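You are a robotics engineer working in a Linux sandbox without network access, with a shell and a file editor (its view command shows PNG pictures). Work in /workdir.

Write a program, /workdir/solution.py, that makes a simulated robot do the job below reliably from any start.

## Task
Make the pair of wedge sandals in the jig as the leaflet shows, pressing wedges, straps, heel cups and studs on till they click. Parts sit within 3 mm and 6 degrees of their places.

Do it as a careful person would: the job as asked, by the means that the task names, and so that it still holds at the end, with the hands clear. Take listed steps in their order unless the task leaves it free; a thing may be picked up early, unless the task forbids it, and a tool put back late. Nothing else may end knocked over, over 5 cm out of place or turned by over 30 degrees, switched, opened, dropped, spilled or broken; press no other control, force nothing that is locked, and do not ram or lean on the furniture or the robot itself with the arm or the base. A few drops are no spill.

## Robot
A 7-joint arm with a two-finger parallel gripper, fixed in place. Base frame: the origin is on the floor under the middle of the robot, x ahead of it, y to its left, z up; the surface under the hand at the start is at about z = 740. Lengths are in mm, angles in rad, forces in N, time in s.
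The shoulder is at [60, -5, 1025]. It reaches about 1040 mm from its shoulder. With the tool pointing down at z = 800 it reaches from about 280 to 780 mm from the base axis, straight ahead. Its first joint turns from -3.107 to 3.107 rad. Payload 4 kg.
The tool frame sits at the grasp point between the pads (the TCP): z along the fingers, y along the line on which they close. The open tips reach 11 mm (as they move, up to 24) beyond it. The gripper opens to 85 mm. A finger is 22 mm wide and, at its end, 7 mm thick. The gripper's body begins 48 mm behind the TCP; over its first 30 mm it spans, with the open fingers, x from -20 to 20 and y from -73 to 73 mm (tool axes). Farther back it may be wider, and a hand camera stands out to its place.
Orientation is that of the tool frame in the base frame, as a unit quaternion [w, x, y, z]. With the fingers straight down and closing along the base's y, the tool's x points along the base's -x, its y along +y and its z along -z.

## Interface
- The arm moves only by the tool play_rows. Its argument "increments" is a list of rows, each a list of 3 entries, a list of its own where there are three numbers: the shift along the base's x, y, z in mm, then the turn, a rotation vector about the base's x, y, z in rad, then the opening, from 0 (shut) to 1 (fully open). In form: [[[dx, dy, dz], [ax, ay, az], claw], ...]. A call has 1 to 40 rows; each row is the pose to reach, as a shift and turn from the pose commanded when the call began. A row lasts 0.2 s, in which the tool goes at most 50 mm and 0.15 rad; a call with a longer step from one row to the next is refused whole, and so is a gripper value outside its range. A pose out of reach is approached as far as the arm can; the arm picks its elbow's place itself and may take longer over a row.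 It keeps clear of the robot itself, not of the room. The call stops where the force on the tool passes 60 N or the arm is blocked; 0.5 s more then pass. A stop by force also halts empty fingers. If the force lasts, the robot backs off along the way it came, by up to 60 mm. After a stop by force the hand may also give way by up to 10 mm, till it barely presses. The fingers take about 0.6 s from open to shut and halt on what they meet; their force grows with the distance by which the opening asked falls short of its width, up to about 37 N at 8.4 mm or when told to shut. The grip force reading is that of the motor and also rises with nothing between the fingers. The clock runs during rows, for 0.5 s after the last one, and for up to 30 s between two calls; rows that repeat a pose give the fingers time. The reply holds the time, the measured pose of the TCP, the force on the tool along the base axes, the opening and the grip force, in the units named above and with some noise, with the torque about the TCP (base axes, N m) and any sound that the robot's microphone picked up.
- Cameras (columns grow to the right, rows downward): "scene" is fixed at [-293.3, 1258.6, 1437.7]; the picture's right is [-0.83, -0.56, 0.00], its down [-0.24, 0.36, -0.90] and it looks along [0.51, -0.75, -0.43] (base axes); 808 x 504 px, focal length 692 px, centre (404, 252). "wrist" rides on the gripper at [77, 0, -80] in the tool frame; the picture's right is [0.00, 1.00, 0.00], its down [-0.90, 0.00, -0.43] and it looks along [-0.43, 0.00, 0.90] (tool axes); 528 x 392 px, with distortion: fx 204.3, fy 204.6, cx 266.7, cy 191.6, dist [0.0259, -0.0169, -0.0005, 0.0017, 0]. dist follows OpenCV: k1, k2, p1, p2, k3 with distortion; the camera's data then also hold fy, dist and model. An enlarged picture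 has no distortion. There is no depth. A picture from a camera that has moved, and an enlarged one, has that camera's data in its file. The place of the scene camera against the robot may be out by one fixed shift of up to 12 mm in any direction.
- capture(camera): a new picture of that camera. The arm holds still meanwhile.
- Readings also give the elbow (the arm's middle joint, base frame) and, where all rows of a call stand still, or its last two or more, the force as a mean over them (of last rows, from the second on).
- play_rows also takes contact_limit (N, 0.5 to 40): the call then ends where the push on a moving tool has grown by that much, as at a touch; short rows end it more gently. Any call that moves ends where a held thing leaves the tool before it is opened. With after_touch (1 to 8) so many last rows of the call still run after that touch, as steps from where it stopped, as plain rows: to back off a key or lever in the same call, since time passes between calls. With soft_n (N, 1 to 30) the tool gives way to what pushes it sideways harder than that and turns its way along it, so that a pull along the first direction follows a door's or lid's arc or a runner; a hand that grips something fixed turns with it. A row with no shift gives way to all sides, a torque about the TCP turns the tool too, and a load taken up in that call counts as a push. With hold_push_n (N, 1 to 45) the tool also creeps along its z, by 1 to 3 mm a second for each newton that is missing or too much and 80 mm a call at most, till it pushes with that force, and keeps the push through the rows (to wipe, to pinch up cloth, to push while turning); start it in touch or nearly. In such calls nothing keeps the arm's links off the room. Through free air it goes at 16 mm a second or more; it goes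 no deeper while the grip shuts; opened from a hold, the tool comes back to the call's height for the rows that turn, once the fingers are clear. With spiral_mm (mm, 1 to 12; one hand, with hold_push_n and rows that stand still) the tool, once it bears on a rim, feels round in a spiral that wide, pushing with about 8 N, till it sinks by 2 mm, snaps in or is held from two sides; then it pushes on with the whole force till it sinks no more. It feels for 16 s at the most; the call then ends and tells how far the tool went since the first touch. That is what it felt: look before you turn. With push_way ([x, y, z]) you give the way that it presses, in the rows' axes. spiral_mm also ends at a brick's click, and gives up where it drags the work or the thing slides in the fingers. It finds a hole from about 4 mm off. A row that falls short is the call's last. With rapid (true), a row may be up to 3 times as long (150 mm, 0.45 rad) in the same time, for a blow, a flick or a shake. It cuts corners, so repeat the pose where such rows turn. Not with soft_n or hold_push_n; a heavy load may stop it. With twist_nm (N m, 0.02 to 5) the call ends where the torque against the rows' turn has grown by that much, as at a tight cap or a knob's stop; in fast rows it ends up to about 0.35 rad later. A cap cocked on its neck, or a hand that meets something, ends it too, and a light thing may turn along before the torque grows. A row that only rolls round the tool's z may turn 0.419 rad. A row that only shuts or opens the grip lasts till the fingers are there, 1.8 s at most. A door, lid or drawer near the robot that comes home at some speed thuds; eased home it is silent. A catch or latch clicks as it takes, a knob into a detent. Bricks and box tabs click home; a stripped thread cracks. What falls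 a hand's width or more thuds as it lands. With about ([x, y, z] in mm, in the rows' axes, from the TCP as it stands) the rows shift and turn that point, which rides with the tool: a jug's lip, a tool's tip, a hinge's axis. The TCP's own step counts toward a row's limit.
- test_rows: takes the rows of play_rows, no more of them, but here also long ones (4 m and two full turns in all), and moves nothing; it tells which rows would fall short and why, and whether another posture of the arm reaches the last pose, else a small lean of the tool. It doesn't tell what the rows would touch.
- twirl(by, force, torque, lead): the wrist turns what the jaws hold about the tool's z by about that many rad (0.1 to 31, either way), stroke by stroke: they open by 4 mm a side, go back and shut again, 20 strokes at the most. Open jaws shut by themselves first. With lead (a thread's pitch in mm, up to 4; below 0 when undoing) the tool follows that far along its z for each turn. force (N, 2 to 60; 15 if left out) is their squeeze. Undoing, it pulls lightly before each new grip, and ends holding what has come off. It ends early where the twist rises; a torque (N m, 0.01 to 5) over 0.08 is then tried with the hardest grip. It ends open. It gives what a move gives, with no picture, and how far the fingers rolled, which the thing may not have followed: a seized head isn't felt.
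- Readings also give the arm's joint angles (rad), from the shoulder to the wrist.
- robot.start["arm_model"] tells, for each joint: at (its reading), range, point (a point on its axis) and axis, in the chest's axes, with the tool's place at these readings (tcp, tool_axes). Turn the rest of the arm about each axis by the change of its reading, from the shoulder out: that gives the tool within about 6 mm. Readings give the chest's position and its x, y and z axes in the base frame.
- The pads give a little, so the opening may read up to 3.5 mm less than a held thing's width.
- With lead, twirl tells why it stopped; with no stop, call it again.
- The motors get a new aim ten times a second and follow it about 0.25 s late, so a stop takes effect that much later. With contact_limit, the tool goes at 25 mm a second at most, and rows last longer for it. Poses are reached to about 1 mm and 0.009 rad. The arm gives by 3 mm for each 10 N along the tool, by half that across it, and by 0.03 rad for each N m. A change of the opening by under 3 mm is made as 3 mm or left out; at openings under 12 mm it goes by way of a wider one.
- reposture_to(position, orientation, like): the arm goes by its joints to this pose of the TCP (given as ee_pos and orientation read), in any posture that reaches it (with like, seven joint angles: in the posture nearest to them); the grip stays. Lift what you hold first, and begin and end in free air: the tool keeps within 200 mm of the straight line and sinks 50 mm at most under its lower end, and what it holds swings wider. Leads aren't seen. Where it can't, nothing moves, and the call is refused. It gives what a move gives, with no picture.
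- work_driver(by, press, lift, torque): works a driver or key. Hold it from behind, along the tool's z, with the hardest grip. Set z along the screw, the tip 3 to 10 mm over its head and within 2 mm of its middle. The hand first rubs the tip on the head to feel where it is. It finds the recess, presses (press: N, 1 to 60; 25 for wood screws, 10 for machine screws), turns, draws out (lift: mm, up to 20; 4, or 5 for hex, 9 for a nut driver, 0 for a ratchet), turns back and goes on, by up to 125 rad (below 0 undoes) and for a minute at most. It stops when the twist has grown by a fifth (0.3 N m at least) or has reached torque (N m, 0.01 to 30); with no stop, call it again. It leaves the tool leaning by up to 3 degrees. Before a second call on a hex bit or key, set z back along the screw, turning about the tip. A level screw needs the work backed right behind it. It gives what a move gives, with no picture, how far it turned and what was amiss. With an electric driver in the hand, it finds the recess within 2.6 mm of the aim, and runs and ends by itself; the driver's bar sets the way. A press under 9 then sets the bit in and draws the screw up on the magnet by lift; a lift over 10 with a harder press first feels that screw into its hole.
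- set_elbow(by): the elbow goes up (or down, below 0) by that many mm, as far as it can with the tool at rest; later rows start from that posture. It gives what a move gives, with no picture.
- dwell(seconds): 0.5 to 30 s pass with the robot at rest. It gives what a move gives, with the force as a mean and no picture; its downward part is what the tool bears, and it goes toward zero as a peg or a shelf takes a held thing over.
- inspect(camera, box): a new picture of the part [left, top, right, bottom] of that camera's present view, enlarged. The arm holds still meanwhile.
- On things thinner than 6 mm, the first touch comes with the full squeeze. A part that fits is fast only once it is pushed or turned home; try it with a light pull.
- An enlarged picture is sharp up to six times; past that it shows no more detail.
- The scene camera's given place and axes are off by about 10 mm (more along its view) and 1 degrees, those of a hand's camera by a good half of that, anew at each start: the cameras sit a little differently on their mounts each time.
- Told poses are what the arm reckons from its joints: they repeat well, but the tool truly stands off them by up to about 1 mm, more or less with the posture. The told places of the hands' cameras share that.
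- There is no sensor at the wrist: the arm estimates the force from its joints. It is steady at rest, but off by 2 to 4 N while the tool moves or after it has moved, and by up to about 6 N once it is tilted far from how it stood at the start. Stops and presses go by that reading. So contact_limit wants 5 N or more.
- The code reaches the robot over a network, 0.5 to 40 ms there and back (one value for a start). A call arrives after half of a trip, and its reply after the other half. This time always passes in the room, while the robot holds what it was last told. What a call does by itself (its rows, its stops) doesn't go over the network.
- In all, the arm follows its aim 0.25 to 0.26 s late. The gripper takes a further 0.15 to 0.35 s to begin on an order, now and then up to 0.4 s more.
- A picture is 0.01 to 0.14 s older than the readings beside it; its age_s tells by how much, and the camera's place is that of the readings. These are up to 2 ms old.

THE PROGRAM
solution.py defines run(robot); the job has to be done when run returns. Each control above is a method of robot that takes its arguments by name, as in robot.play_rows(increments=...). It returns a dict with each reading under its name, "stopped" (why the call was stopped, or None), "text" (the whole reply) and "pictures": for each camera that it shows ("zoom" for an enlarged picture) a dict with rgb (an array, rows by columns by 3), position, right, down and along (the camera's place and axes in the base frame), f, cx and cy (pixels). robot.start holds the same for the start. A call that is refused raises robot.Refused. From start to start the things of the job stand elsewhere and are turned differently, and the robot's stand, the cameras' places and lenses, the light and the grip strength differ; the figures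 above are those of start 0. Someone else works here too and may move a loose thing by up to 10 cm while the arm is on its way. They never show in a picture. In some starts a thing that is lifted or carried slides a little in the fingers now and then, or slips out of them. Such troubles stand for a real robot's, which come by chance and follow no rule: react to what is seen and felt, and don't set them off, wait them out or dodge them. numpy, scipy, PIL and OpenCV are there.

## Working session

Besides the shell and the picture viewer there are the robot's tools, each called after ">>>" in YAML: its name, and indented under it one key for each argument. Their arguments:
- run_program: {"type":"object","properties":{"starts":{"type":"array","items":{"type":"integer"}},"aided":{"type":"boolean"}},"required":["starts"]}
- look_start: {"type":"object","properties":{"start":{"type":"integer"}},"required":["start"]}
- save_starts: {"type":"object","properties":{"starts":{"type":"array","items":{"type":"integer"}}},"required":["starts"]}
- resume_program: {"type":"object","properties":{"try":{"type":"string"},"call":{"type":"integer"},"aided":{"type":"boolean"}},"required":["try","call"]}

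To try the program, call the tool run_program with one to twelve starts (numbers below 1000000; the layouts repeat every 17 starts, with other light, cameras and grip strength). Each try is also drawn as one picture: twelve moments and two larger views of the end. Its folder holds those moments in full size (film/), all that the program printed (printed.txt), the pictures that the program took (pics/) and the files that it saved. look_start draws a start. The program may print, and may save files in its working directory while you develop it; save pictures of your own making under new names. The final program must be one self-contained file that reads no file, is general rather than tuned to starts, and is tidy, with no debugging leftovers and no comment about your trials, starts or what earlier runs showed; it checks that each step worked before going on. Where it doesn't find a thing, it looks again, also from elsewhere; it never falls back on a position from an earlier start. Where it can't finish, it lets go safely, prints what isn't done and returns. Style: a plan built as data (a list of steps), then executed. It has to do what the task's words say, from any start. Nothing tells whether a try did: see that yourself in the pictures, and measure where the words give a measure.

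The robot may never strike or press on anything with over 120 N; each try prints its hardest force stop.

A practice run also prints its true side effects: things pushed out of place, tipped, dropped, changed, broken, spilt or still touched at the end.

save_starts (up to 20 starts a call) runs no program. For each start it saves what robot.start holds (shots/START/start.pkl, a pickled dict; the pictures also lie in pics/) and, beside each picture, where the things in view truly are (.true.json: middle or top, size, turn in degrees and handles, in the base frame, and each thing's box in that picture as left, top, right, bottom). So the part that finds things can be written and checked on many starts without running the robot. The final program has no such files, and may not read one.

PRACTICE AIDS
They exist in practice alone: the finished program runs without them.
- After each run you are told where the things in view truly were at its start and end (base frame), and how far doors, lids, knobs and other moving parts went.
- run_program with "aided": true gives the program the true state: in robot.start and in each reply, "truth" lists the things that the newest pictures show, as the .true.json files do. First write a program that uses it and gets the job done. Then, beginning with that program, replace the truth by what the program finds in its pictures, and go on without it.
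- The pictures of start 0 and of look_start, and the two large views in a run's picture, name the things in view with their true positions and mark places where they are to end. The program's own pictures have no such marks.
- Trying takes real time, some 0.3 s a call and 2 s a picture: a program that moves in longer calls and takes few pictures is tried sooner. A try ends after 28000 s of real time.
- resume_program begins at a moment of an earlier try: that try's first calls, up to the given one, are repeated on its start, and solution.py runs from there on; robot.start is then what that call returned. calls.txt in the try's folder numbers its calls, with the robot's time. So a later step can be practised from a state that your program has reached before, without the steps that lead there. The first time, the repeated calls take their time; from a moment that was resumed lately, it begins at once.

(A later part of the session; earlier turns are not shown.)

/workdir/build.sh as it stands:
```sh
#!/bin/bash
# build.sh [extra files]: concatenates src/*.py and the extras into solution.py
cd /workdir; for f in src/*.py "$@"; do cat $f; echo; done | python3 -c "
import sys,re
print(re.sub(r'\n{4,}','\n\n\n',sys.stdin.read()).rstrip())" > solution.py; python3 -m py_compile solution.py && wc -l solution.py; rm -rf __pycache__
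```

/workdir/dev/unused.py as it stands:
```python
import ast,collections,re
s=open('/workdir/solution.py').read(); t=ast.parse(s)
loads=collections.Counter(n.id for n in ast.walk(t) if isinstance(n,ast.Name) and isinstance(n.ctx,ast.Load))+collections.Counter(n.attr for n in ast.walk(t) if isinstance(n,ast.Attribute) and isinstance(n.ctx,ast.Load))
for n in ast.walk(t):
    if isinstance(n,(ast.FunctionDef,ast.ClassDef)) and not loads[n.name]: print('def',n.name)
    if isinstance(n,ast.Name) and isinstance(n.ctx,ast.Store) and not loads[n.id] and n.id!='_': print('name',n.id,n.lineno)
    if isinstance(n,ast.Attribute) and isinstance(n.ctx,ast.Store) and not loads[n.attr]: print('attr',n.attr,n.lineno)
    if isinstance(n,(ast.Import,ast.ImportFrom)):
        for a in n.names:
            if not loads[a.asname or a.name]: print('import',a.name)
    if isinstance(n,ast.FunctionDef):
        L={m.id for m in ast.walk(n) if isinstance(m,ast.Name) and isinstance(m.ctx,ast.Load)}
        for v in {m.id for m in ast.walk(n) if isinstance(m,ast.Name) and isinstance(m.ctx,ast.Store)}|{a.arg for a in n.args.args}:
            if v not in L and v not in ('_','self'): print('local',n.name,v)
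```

```bash
cd /workdir && diff -r bak/src_047 src
```

```text
diff -r bak/src_047/a_geometry.py src/a_geometry.py
9a10
> from itertools import product
diff -r bak/src_047/e_scene.py src/e_scene.py
5a6,7
> ROLLED = [unit([np.sin(roll), pitch, -np.cos(roll)]) for roll in np.radians(range(-90, 91, 15))
>           for pitch in (0, -0.12, 0.12) if abs(roll) < 0.6 or not pitch]  # how a sole may lie on things
258c260
<         tilts = kind.falls + [down for down in directions(40) if down[2] < -0.8 or not kind.solid]
---
>         tilts, rises = (ROLLED, [0, 14, 28]) if kind.solid else ([*kind.falls, *directions(40)], [0, 25, 55])
266c268
<             for z in self.floor + np.array([0, 25, 55]):
---
>             for z in self.floor + np.array(rises):
270c272
<                          for score, pose in distinct(kind, ranked, 20) if score > 0.2]
---
>                          for score, pose in distinct(kind, ranked, 20, 12) if score > 0.2]
297,299c299,301
< def distinct(kind, ranked, count=4):
<     """The best of the ranked guesses that differ clearly."""
<     chosen = []
---
> def distinct(kind, ranked, count=4, gap=np.inf):
>     """The best of the ranked guesses that differ by a good part of the thing's size, or by the gap."""
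>     chosen, gap = [], min(gap, kind.radius / 4)
301c303
<         if len(chosen) < count and all(mismatch(kind, pose, other) > kind.radius / 4 for _, other in chosen):
---
>         if len(chosen) < count and all(mismatch(kind, pose, other) > gap for _, other in chosen):
diff -r bak/src_047/g_planner.py src/g_planner.py
8c8
< PAD, TIP_GAP, SIDE_GAP, DROP, HOP = 11.0, 0.6, 5.0, 8.0, 6.0
---
> PAD, TIP_GAP, SIDE_GAP, DROP, HOP, SHOVE = 11.0, 0.6, 5.0, 8.0, 6.0, 30.0
33,34c33,37
< def grasps_on(kind, pose, floor):
<     """All ways to take a thing that lies at this pose, with the fingertips off the floor."""
---
> def grasps_on(kind, pose, floor, slant=0.5):
>     """All ways to take a thing that lies at this pose, with the fingertips off the floor.
> 
>     slant: how steeply the line may rise on which the fingers close.
>     """
38c41
<         if abs(y[2]) > 0.5:
---
>         if abs(y[2]) > slant:
104a108,141
> def hemming(points, way, terrain):
>     """How hemmed in a thing's points would be after a shove this way; endless if something stops them."""
>     steps = points + np.linspace(0, SHOVE, 4)[:, None, None] * way
>     stuck = (terrain.clearance(steps[..., None, :], 1) < -2).mean(1)
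>     walls = -terrain.clearance(level(steps[-1, :, :2], points[:, 2].min())[:, None], 22)
>     brink = max(100 - terrain.inland(steps[-1].mean(0)), 0)
>     return np.inf if stuck.max() > stuck[0] + 0.02 else np.sqrt(walls.clip(0)).mean() + brink / 20
> 
> 
> def shoves(thing, terrain):
>     """Ways to push a thing along with the shut fingers: a price, and the tool's first and last pose."""
>     points = apply(thing.pose, thinned(thing.kind.points, 1 + thing.kind.radius / 25))
>     itself, tips = Terrain([thing], terrain.floor), fingers(FINGER_POINTS, np.float64(0))
>     hands = [turn(z=to) @ turn(y=lean) @ turn(z=yaw) @ DOWN @ shift(z=-fingertip(0))
>              for lean in (0, 0.4, 0.8) for to in YAWS[::3 if lean else 12] for yaw in YAWS[::3]]
>     hands = np.array([shift(z=-apply(hand, tips)[:, 2].min()) @ hand for hand in hands])
>     for axes in (turn(z=bearing) for bearing in np.arange(24) * np.pi / 12):
>         way, local = axes[:3, 0], apply(inverse(axes), points - thing.centre * [1, 1, 0])
>         price = hemming(points, way, terrain)
>         for aside, rise, back in product(np.linspace(-0.84, 0.84, 7), (2.5, 13), (10, 15, 21)):
>             y, z = aside * abs(local[:, 1]).max(), local[:, 2].min() + rise
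>             lane = local[(abs(local[:, 1] - y) < 5) & (local[:, 2] > z + 2)]
>             if len(lane) and price < np.inf:
>                 starts = shift(*thing.centre[:2]) @ axes @ shift(lane[:, 0].min() - back, y, z) @ hands
>                 stroke = shift(*(back - 7 + SHOVE) * way)
>                 starts = starts[itself.clearance(placed(starts, tips), 1) > 0]
>                 for step in (np.eye(4), between(np.eye(4), stroke, 0.5), stroke):
>                     starts = starts[terrain.clearance(placed(step @ starts, tips), 1) > 0]
>                     starts = starts[terrain.clearance(placed(step @ starts, BODY_POINTS), 8) > 5]
>                     starts = starts[reachable(step @ starts)] if len(starts) else starts
>                 effort = abs(y) / 200 + (rise + back) / 50
>                 yield from ((price + effort + start[2, 2], start, stroke @ start) for start in starts)
> 
> 
192a230,231
>             if self.kind.solid:
>                 own = own + grasps_on(self.kind, pose, terrain.floor, 0.8)
diff -r bak/src_047/h_job.py src/h_job.py
180a181,193
>     def shove(self, thing):
>         """Nudges a part that the fingers can't get round out into the open, if there is a way."""
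>         arm, ways, self.spurned = self.arm, list(shoves(thing, self.scene.terrain(thing))), []
>         if ways:
>             _, start, end = min(ways, key=lambda way: way[0] + 0.1 * apart(arm.tool, way[1]))
>             arm.opening = 0
>             arm.travel(shift(z=45) @ start, self.scene.terrain())
>             if not arm.lower(start, 4):
>                 arm.play(in_rows([start, end], 5), contact_limit=8)
>                 arm.line(between(arm.aim, start, 0.2))
>             arm.line(shift(z=60) @ arm.aim, 15)
>             arm.opening = 70
> 
183c196
<         arm, scene, looked = self.arm, self.scene, []
---
>         arm, scene, looked, examined = self.arm, self.scene, [], []
192c205,208
<             if not grasp or (thing in looked and not thing.credible):
---
>             hemmed_in = not grasp or len(self.spurned) > 1
>             if hemmed_in and thing in examined:
>                 self.shove(thing)
>             if hemmed_in or (thing in looked and not thing.credible):
194a211
>                 examined += scene.find(route.kind, near=thing)
456c473
<         pressed = False
---
>         pressed, self.spurned = False, []
463c480
<             except Trouble as trouble:
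---
>             except (Trouble, self.arm.robot.Refused) as trouble:
```

```bash
cd /workdir && ./build.sh && python3 dev/unused.py; awk 'length>110' src/*.py; cat src/h_job.py
```

```text
2209 solution.py
def __init__
def __add__
def __init__
def __init__
def __init__
def __init__
def __init__
def __init__
def __init__
def __init__

# ----------------------------------------------------------------------------------- job

CALIBRATION_VIEWS = (0.5, np.pi / 2, 1.7), (0.45, np.pi, 0.2), (0.15, 0, -0.2), (0.5, -np.pi / 2, -1.7)
SURVEY = [(x, 0) for x in range(520, -521, -260)] + [(x, 290) for x in range(-520, 521, 260)]
SEARCHES = (400, 0.9, 0.0), (280, -0.9, 0.0), (330, 2.2, 1.0)
FOLLOW_UPS = (330, None), (450, 1.5), (270, -1.5), (450, -1.5)
REVIEWS = (0, 0), (np.pi / 2, 1.6), (-np.pi / 2, -1.6), (np.pi, 0), (0.8, -1.6), (-0.8, 1.6)
ATTEMPTS = 8
SLIDES = [shift(z=z) @ turn(y=y) @ turn(z=swivel)
          for z in (0, 6) for y in np.linspace(-0.52, 0.52, 9) for swivel in (-0.14, 0, 0.14)]
TILTS = [shift(z=z) @ turn(x, y) for z in (3, 9, 16) for x in (-0.15, 0, 0.15) for y in (-0.15, 0, 0.15)]


def search_grid(distance):
    """Places round the jig whose views from this distance cover the table."""
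    return [(x, y) for x in np.linspace(-560, 560, int(2200 / distance))
            for y in np.linspace(-20, 330, int(1000 / distance))]


def jig_in(view, near, reach):
    """The jig as a camera sees it whose own pose may still be well off."""
    kind, evidence = KINDS["jig"], (2 * view.likeness("wood") - 1) * view.open
    jig = view.search(kind, view.guesses(kind, evidence, [*near, TABLE], reach), FREE)
    return jig if jig and jig.support > SURE else None


def calibrated(sightings, mount):
    """The camera's mount and the jig's pose that agree best with all sightings of the jig."""
    def errors(x):
        jig, parts = sightings[0][1].pose @ nudge(x[6:]), [x[:6] / np.repeat([20, 0.05], 3)]
        parts.append(jig[:2, 2] / 0.0005)
        for tool, seen in sightings:
            pose = tool @ mount @ nudge(x[:6]) @ inverse(tool @ mount) @ seen.pose
            error = np.r_[pose[:3, 3] - jig[:3, 3], rotation_vector(pose @ inverse(jig))]
            spread = np.linalg.inv(seen.information) + np.diag(np.repeat([0.35, 0.0015], 3) ** 2)
            parts.append(np.linalg.solve(np.linalg.cholesky(spread), error))
        return np.concatenate(parts)

    best = least_squares(errors, np.zeros(12), x_scale=np.tile(np.repeat([1, 0.003], 3), 2))
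    return mount @ nudge(best.x[:6]), sightings[0][1].pose @ nudge(best.x[6:]), abs(best.fun).max()


class Job:
    def __init__(self, robot):
        self.arm, self.scene, self.jig, self.grasp = Arm(robot), Scene(), None, None
        self.spurned, self.random = [], np.random.default_rng(0)

    def find_jig(self):
        """Looks from where the arm is, then all round, till the jig is seen."""
        arm = self.arm
        for bearing in (None, 0.0, 0.7, -0.7, 1.4, -1.4):
            if bearing is not None:
                arm.unwind(arm.viewpoint(apply(turn(z=bearing), [450, 0, TABLE]), 440))
            jig = jig_in(arm.view(), arm.tool[:2, 3], 450)
            if jig:
                return jig
        raise Trouble("the jig is not to be seen")

    def calibrate(self):
        """Finds the jig's pose and the camera's true place on the hand from several views."""
        arm, jig, sightings = self.arm, self.find_jig(), []
        for n, (lean, lean_to, spin) in enumerate(CALIBRATION_VIEWS[::-1 if arm.joints[6] > 0 else 1]):
            poses = [arm.viewpoint(jig.centre, 330, lean * part, lean_to, spin) for part in (1, 0.7, 0.4, 0)]
            pose = first_reachable(poses)
            if n:
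                arm.visit(pose, self.scene.terrain())
            else:
                arm.unwind(pose)
            seen = jig_in(arm.view(apply(jig.pose, 1.1 * jig.kind.corners)), jig.centre[:2], 70)
            if seen:
                sightings.append((arm.tool, seen))
        if len(sightings) < 3:
            raise Trouble("the camera could not be calibrated")
        arm.mount, pose, _ = calibrated(sightings, arm.mount)
        self.jig = Thing(jig.kind, pose)
        self.scene.fixed, self.scene.floor = [self.jig], pose[2, 3] - JIG_THICKNESS

    def look_at(self, target, distance=400, spin=None, lean_to=0.0, lost=None):
        """Takes in what lies round a point of the table, from as steeply above as the arm can.

        Gives the parts of the sort `lost` that have turned up.
        """
        arm, terrain, target = self.arm, self.scene.terrain(), np.r_[target[:2], self.scene.floor]
        if spin is None:
            spin = wrap(heading(self.jig.pose) + np.pi / 2 - azimuth(target))
        for lean in (0.1, -0.1, 0.2, -0.2, 0.3, -0.3, 0.4, -0.4, 0.5, 0.6, 0.7, 0.8):
            pose = arm.viewpoint(target, distance, lean, lean_to, spin)
            if reachable(pose) and terrain.clearance(apply(pose, BODY_POINTS), 22) > 20:
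                arm.visit(pose, terrain)
                field = level(rectangle(-0.6, 0.34, -0.6, 0.6), 1) * distance
                return self.scene.update(arm.view(apply(arm.tool @ shift(*arm.mount[:3, 3]), field)), lost)
        return []

    def survey(self):
        arm, target = self.arm, apply(self.jig.pose, [100, 400, 0])
        ahead = wrap(heading(self.jig.pose) + np.pi / 2 - azimuth(target))
        poses = [arm.viewpoint(target, distance, 0.7, ahead, ahead) for distance in (620, 590, 560, 530)]
        arm.visit(first_reachable(poses), self.scene.terrain())
        self.scene.furnish(arm.view(), self.jig.pose)
        for x, y in SURVEY:
            self.look_at(apply(self.jig.pose, [x, y, 0]))

    def glance(self, thing):
        """Takes a close look at a thing and what lies round it, from where the hand is."""
        around = thing.centre + level(circle(thing.kind.radius + 35, 12), 0)
        self.scene.update(self.arm.view(np.vstack([around, around + 20 * UP])), suspect=thing)

    def face(self, thing, side):
        """Brings the camera close to a thing, with a free sight from as near to this side as may be."""
        arm, terrain = self.arm, self.scene.terrain()
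        poses = np.array([arm.viewpoint(thing.centre, distance + thing.kind.radius, lean, lean_to, spin)
                          for distance in (160, 240) for lean in (0.1, 0.35, 0.6) for lean_to in YAWS
                          for spin in np.linspace(-2, 2, 5)])
        hand = placed(poses, hand_points(arm.opening))
        eyes = (poses @ arm.mount)[:, :3, 3]
        rays = np.linspace(thing.centre, eyes, 30, axis=1)[:, 3:]
        price = (10 * ~reachable(poses) + 20 * (terrain.clearance(hand, 22) < 15)
                 + (self.scene.terrain(thing).clearance(rays, 4) < 0)
                 + np.linalg.norm(unit(eyes - thing.centre) - side, axis=1)
                 + [0.1 * apart(arm.tool, pose) + pose[2, 3] / 1000 for pose in poses])
        arm.visit(poses[np.argmin(price)], terrain)

    def examine(self, thing):
        """Looks closely at a thing from a new side. Tells whether it is there; if not, it is forgotten."""
        scene, sight = self.scene, (self.arm.tool @ self.arm.mount)[:3, 3] - thing.centre
        bearing = np.arctan2(sight[1], sight[0]) + self.random.uniform(1.5, 4.8)
        self.face(thing, apply(turn(z=bearing), [0.5, 0, 0.87]))
        self.glance(thing)
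        near = scene.find(thing.kind, near=thing)
        scene.loose = [t for t in scene.loose if t not in near or t.credible]
        return any(t.credible for t in near)

    def tell_top(self, thing):
        """Finds out by its stitches which way up a heel cup stands. Tells whether it is one that stands."""
        if thing.kind is not KINDS["heel cup"] or abs(thing.pose[2, 2]) < 0.9 or not thing.credible:
            return False
        self.face(thing, unit(0.7 * UP - thing.pose[:3, 1]))
        view = self.arm.view(thing.kind.outline(thing.pose, 8))
        seen = self.scene.check(view, thing.kind, thing.pose, 3, thing)
        if view.stitching(seen.pose @ CUP_OVERTURNED) > view.stitching(seen.pose) + 0.05:
            thing.pose = thing.pose @ CUP_OVERTURNED
        return True

    def seek(self, kind, *view):
        """Looks for a lost part. Tells whether it has turned up and a close look bears that out."""
        return any(self.examine(thing) for thing in self.look_at(*view, lost=kind))

    def follow_up(self):
        """Looks round the places from which things have gone, till they turn up."""
        for thing in list(self.scene.gone):
            for distance, spin in FOLLOW_UPS:
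                if not self.scene.lacks(thing.kind) or self.seek(thing.kind, thing.centre, distance, spin):
                    break
        self.scene.gone = []

    def search(self, kind):
        """Looks all over the table for a sort of part, from nearer and from other sides each time."""
        for distance, spin, lean_to in SEARCHES:
            places = [apply(self.jig.pose, [x, y, 0]) for x, y in search_grid(distance)]
            while places:
                places.sort(key=lambda place: -np.linalg.norm(place - self.arm.tool[:3, 3]))
                if self.seek(kind, places.pop(), distance, spin, lean_to):
                    return
        raise Missing(f"no {kind.name} is to be found")

    def base_of(self, step):
        return next(t for t in self.scene.fixed if t.kind is step.base)

    def seat_of(self, step):
        return self.base_of(step).pose @ step.seat

    def route(self, step):
        """A part that others sit on goes the way round in which their seats are given."""
        scene, kind = self.scene, step.kind
        turns = 1 if any(other.base is kind for other in PLAN) else None
        seats = [self.seat_of(step) @ symmetry for symmetry in kind.symmetries[:turns]]
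        spots = scene.spots(kind, scene.terrain())
        return Route(kind, seats, spots, scene.terrain(*filter(scene.on_jig, scene.find(kind))))

    def shove(self, thing):
        """Nudges a part that the fingers can't get round out into the open, if there is a way."""
        arm, ways, self.spurned = self.arm, list(shoves(thing, self.scene.terrain(thing))), []
        if ways:
            _, start, end = min(ways, key=lambda way: way[0] + 0.1 * apart(arm.tool, way[1]))
            arm.opening = 0
            arm.travel(shift(z=45) @ start, self.scene.terrain())
            if not arm.lower(start, 4):
                arm.play(in_rows([start, end], 5), contact_limit=8)
                arm.line(between(arm.aim, start, 0.2))
            arm.line(shift(z=60) @ arm.aim, 15)
            arm.opening = 70

    def approach(self, route):
        """Goes over the part that is best to take, till a look from there bears the plan out."""
        arm, scene, looked, examined = self.arm, self.scene, [], []
        for _ in range(10):
            self.follow_up()
            if not scene.find(route.kind):
                self.search(route.kind)
            moves = {t: route.from_pose(t.pose, scene.level(t.kind, t.pose), scene.terrain(t), arm.tool,
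                                        self.spurned) for t in scene.find(route.kind)}
            thing = min(moves, key=lambda t: moves[t].price - (4 + 40 * scene.on_jig(t)) * t.support)
            grasp = moves[thing].grasp
            hemmed_in = not grasp or len(self.spurned) > 1
            if hemmed_in and thing in examined:
                self.shove(thing)
            if hemmed_in or (thing in looked and not thing.credible):
                if not self.examine(thing):
                    scene.gone.append(thing)
                examined += scene.find(route.kind, near=thing)
                continue
            hover = shift(z=40 + thing.kind.radius / 2) @ thing.pose @ grasp.pose
            arm.opening = grasp.opening
            if thing in looked and close(hover, arm.tool, 15, 0.3):
                return thing, moves[thing]
            arm.travel(hover, scene.terrain())
            if looked.count(thing) > 1:
                return thing, moves[thing]
            self.glance(thing)
            near = [t for t in scene.find(route.kind) if np.linalg.norm(t.centre - thing.centre) < 15]
            looked += near + [t for t in near if self.tell_top(t)]
        raise Trouble(f"the {route.kind.name} can't be taken")

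    def reach_for(self, thing, grasp):
        """Brings the open fingers round a part; where they have to go very low, they feel for the table."""
        arm, kind, goal = self.arm, thing.kind, thing.pose @ grasp.pose
        floor = self.scene.level(kind, thing.pose)
        shut, opened = [apply(goal, fingers(FINGER_POINTS, width))[:, 2].min() - floor
                        for width in (grasp.width, grasp.opening)]
        height = min(kind.outline(thing.pose, 0)[:, 2].max() - floor - opened + 14, 50)
        arm.line(shift(z=height) @ thing.pose @ grasp.start, 20)
        seen = self.scene.check(arm.view(kind.outline(thing.pose, 8)), kind, thing.pose, 3, thing)
        if seen.seen > 0.3 and (seen.support < LIKELY / 2 or np.linalg.norm(seen.centre - thing.centre) > 4):
            self.spurned.append(goal)
            raise Trouble("the part has moved")
        if grasp.run_up:
            arm.line(thing.pose @ grasp.start, 8)
        touched = arm.lower(shift(z=-opened - 4) @ goal, 7) if shut < 2.5 else arm.lower(goal, 1)
        if touched and arm.tool[2, 3] - goal[2, 3] > max(4.5 - opened, 2):
            self.spurned.append(goal)
            raise Trouble("the fingers met something")
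        if shut < 2.5:
            arm.line(shift(z=(arm.tool[2, 3] - goal[2, 3] + opened) * touched) @ goal)

    def pick(self, thing, move):
        """Takes a part: hard where it is to be seated, more gently where it is soft or only turned over."""
        arm, kind, self.grasp, width = self.arm, thing.kind, move.grasp, move.grasp.width
        self.reach_for(thing, move.grasp)
        squeezed = kind.give * width if kind.give else width if move.seats else 6
        arm.take(thing, width - squeezed if width > 25 else 0)
        self.scene.loose.remove(thing)
        if not arm.holding or not -5 - kind.give * width < arm.width - width < 5:
            arm.held_width = np.inf
            self.spurned.append(thing.pose @ move.grasp.pose)
            raise Trouble("the grip missed")
        arm.line(shift(z=25) @ arm.aim, 10)

    def check_load(self, points=()):
        """Measures how the part sits in the fingers. Gives the picture, which also holds the points."""
        arm, kind = self.arm, self.arm.load.kind
        pose = arm.tool @ arm.load.pose
        view = arm.view(np.vstack([kind.outline(pose, 8), *points]))
        share = 1 - kind.give if arm.width < 20 else min((arm.width - 0.6) / self.grasp.width, 1)
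        shape = kind.squeezed(inverse(arm.load.pose), share if kind.give and share < 0.975 else 1)
        pads = arm.tool @ shift(z=fingertip(arm.width) - 6)
        held = view.follow(shape, pose, [pads @ slide @ inverse(pads) @ pose for slide in SLIDES])
        if held.support < LIKELY or not arm.holding:
            raise Trouble(f"the {kind.name} is not seen in the hand")
        arm.load = Thing(kind, inverse(arm.tool) @ held.pose, held.support)
        return view

    def carry(self, step, route):
        """Takes the part over its seat, or over a resting place if the grip does not do for that."""
        arm, checked = self.arm, False
        for _ in range(5):
            if not arm.holding:
                raise Trouble("the part slipped out")
            move = route.from_hand(self.grasp, arm.load, arm.tool)
            hover = shift(z=step.entry * move.seats + 18) @ move.goal @ move.grasp.pose
            if checked and close(hover, arm.tool, 15, 0.3):
                return move
            arm.travel(hover, self.scene.terrain())
            checked = self.check_load()
        raise Trouble("the part does not keep its place in the hand")

    def release(self):
        arm = self.arm
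        thing, arm.load = Thing(arm.load.kind, arm.tool @ arm.load.pose), None
        arm.grip(self.grasp.opening)
        if self.grasp.run_up:
            arm.line(arm.aim @ shift(z=-self.grasp.run_up), 8)
        top = apply(thing.pose, thing.kind.corners)[:, 2].max()
        arm.line(shift(z=max(top - arm.tool[2, 3], 0) + 45) @ arm.aim, 15)
        return thing

    def rest(self, move):
        """Sets the part down on the table."""
        arm, goal = self.arm, move.goal @ move.grasp.pose
        arm.line(shift(z=12) @ goal, 20)
        arm.lower(shift(z=-4) @ goal, 7)
        thing = self.release()
        thing.pose = thing.kind.resting(thing.pose, self.scene.floor)
        self.scene.loose.append(thing)

    def correction(self, view, step, part):
        """How the seat lies in this picture, as against where it was thought to be."""
        base = self.base_of(step)
        screens = self.scene.screens(view, base.kind, base.pose, base) + [part.triangles]
        seen = view.fit(base.kind, base.pose, LEVEL, 2.5, screens)
        return seen.pose @ inverse(base.pose) if seen.support > LIKELY else np.eye(4)

    def aim(self, step, move):
        """Lines the part up just over its seat. Tells the tool's pose that would have it seated.

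        Tells nothing if the part has shifted so far in the fingers that the move has to be planned anew.
        """
        arm, seat = self.arm, move.goal
        goal = planned = seat @ move.grasp.pose
        for _ in range(4):
            arm.line(shift(z=step.entry + 6) @ goal, 10)
            view = self.check_load([step.kind.outline(shift(z=-10) @ seat, 0.3 * step.kind.radius)])
            held = Thing(step.kind, arm.tool @ arm.load.pose)
            before, goal = goal, self.correction(view, step, held) @ seat @ inverse(arm.load.pose)
            if not close(planned, goal, 6, 0.1):
                return None
            if close(before, goal, 1.5, 0.03):
                break
        arm.line(shift(z=step.entry + 3) @ goal, 1.5)
        return goal

    def insert(self, step, move):
        """Lets the part down into its seat, feeling its way where it catches. Tells whether it let go."""
        arm, home = self.arm, self.aim(step, move)
        if home is None:
            return False
        arm.sounds.clear()
        arm.lower(shift(z=-3) @ home, step.entry + 6)
        flush, sank = home[2, 3] + (2.5 if step.clicks else 0.8), np.inf
        while sank > 1.5 and arm.tool[2, 3] > flush and arm.holding and not arm.clicked:
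            sank = arm.push(10)
        if arm.tool[2, 3] > home[2, 3] + 3.5 and arm.holding and not arm.clicked:
            arm.push(10, spiral_mm=2)
        is_in = arm.tool[2, 3] < home[2, 3] + 3.5
        if is_in and step.clicks and arm.holding and not arm.clicked:
            arm.push(np.clip(0.55 * arm.squeeze, 8, 20))
        if arm.force[2] > 6:
            arm.push(3)
        if is_in or arm.clicked or not arm.holding:
            self.release()
            return True
        arm.line(shift(z=step.entry + 10) @ arm.aim, 5)
        return False

    def press(self, step, seat):
        """Pushes a part home with the fingertips, harder and harder till it clicks."""
        arm, press = self.arm, step.kind.press
        tips = DOWN @ shift(z=-fingertip(press.opening))
        goals = [seat @ symmetry @ shift(*press.point) @ turn(z=quarter) @ tips
                 for symmetry in step.kind.symmetries for quarter in (np.pi / 2, -np.pi / 2)]
        goal = min(goals, key=lambda goal: difference(goal, arm.tool)[1] + 9 * ~reachable(goal))
        arm.opening = press.opening
        arm.travel(shift(z=40) @ goal, self.scene.terrain())
        arm.lower(shift(z=-3) @ goal, 8)
        for force in (24, 28, 32, 36, 40, 45) if step.clicks else (10,):
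            if not arm.clicked:
                arm.push(force)
        arm.push(3)
        arm.opening = 70
        arm.line(shift(z=50) @ arm.aim, 15)

    def observe(self, step, seat):
        """The part as it lies at its seat."""
        kind = step.kind
        view = self.arm.view(kind.outline(seat, 16))
        centre = shift(*apply(seat, kind.centre))
        askew = [centre @ tilt @ inverse(centre) @ seat for tilt in TILTS]
        screens = self.scene.screens(view, kind, seat)
        part = view.follow(kind, seat, askew, screens)
        return part if view.filling(part, screens) > FILLED / 2 else Thing(kind, seat, 0.0)

    def settle(self, step, seat):
        """Makes sure that the part is home: by its click if it has one, and by its looks.

        One that has snapped and popped by turns counts as home once the hardest press brings no sound.
        """
        arm, scene, quiet = self.arm, self.scene, False
        for tries in range(4):
            part = self.observe(step, seat)
            off = step.kind.offset(seat, part.pose) if part.support > LIKELY else np.inf
            fast = arm.clicked or (quiet and arm.sounds["snap"] and off < 2.5)
            if fast if step.clicks else off < 2.5:
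                error = inverse(seat) @ part.pose if off < 2.5 else np.eye(4)
                scene.fixed.append(Thing(step.kind, seat @ shift(*error[:2, 3]) @ turn(z=heading(error))))
                return
            if off == np.inf and tries < 3:
                arm.visit(arm.viewpoint(part.centre, 200, 0.3, 0, 1.2 * tries - 1.2), scene.terrain())
            elif off < 6 and tries < 3:
                heard = arm.sounds.copy()
                scene.loose.append(part)
                self.press(step, seat)
                scene.loose.remove(part)
                quiet = arm.sounds == heard
        (scene.loose if part.support > LIKELY else scene.gone).append(part)
        raise Trouble("the part is not home")

    def fetch_and_seat(self, step):
        route = self.route(step)
        for _ in range(7):
            if not self.arm.load:
                self.pick(*self.approach(route))
            move = self.carry(step, route)
            if not move.seats:
                self.rest(move)
            elif self.insert(step, move):
                return self.settle(step, move.goal)
        raise Trouble("the part does not go in")

    def set_down(self):
        """Puts what is in the hand on a free place of the table, as nearly at rest as the arm can."""
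        arm, scene, load = self.arm, self.scene, self.arm.load
        terrain = scene.terrain()
        rest = frame(load.kind.resting(arm.tool @ load.pose, scene.floor)[:3, :3])
        goals = [load.kind.standing(turn(z=yaw) @ rest, spot) @ inverse(load.pose)
                 for spot in scene.spots(load.kind, terrain) for yaw in YAWS]
        goal = min(goals, key=lambda goal: apart(arm.tool, goal) + 9 * ~reachable(goal), default=arm.aim)
        arm.travel(shift(z=35) @ goal, terrain)
        arm.lower(shift(z=-10) @ goal, 15)
        scene.gone.append(self.release())

    def withdraw(self):
        """Gets the hand empty and clear of the work."""
        arm, scene = self.arm, self.scene
        if arm.load and not arm.holding:
            scene.gone.append(Thing(arm.load.kind, arm.tool @ arm.load.pose))
            arm.load = None
            arm.grip(self.grasp.opening)
        try:
            arm.line(shift(z=max(scene.floor + 170 - arm.tool[2, 3], 10)) @ arm.aim, 15)
        except FellShort:
            arm.unwind(arm.viewpoint(self.jig.centre, 400))
        if arm.holding:
            self.set_down()
        arm.opening = 70

    def recover(self, step, hopeful):
        """Withdraws and looks at where things went wrong.

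        If hopeful, it first sees whether the part has come to lie in its seat, and tells so.
        """
        arm, scene, seat = self.arm, self.scene, self.seat_of(step)
        place, centre = arm.tool[:3, 3].copy(), apply(seat, step.kind.centre)
        self.withdraw()
        if hopeful and np.linalg.norm((place - centre)[:2]) < step.kind.radius + 40:
            poses = [arm.viewpoint(centre, 130 + step.kind.radius, lean) for lean in (0, 0.2, -0.2)]
            arm.visit(first_reachable(poses), scene.terrain())
            part = self.observe(step, seat)
            if part.support > LIKELY and step.kind.offset(seat, part.pose) < 6:
                scene.loose = [t for t in scene.loose if t.kind is not step.kind or not overlap(t, part)]
                scene.gone = [t for t in scene.gone if t.kind is not step.kind]
                return True
        if not scene.gone:
            self.look_at(place + 40 * unit(place * [1, 1, 0]), 330)
        self.follow_up()
        return False

    def do(self, step):
        """Takes one step of the plan; after any trouble it takes it up anew.

        A part that is found lying in its seat gets one more press; if that fails, it is taken out again.
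        """
        self.arm.sounds.clear()
        pressed, self.spurned = False, []
        for attempt in range(ATTEMPTS):
            try:
                pressed = attempt > 0 and self.recover(step, not pressed)
                return self.settle(step, self.seat_of(step)) if pressed else self.fetch_and_seat(step)
            except Missing:
                raise
            except (Trouble, self.arm.robot.Refused) as trouble:
                print(f"{step.title}: {trouble}")
        raise Trouble(f"the {step.title} would not go on")

    def review(self):
        """Looks at the finished pair from several sides. Tells the steps whose parts are not in place."""
        arm, scene = self.arm, self.scene
        amiss = {step.title: thing for step, thing in zip(PLAN, scene.fixed[-len(PLAN):])}
        for lean_to, spin in REVIEWS:
            pose = arm.viewpoint(self.jig.centre + 45 * UP, 270, 0.45, lean_to, spin)
            if amiss and reachable(pose):
                arm.visit(pose, scene.terrain())
                view = arm.view(np.vstack([apply(t.pose, t.kind.corners) for t in amiss.values()]))
                for title, thing in list(amiss.items()):
                    screens = scene.screens(view, thing.kind, thing.pose, thing)
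                    seen = view.fit(thing.kind, thing.pose, LEVEL, 2.5, screens)
                    enough = POOR if view.filling(seen, screens) > FILLED else LIKELY
                    if seen.support > enough and thing.kind.offset(thing.pose, seen.pose) < 3:
                        del amiss[title]
        return [step for step in PLAN if step.title in amiss]


def run(robot):
    job, undone = Job(robot), list(PLAN)
    try:
        job.calibrate()
        job.survey()
        while undone:
            job.do(undone[0])
            undone.pop(0)
        undone = job.review()
    except (Trouble, robot.Refused) as trouble:
        print(f"Stopped: {trouble}")
        with suppress(Trouble, robot.Refused):
            job.withdraw()
    print("Not done: " + ", ".join(step.title for step in undone) if undone else "Both sandals are made.")
```

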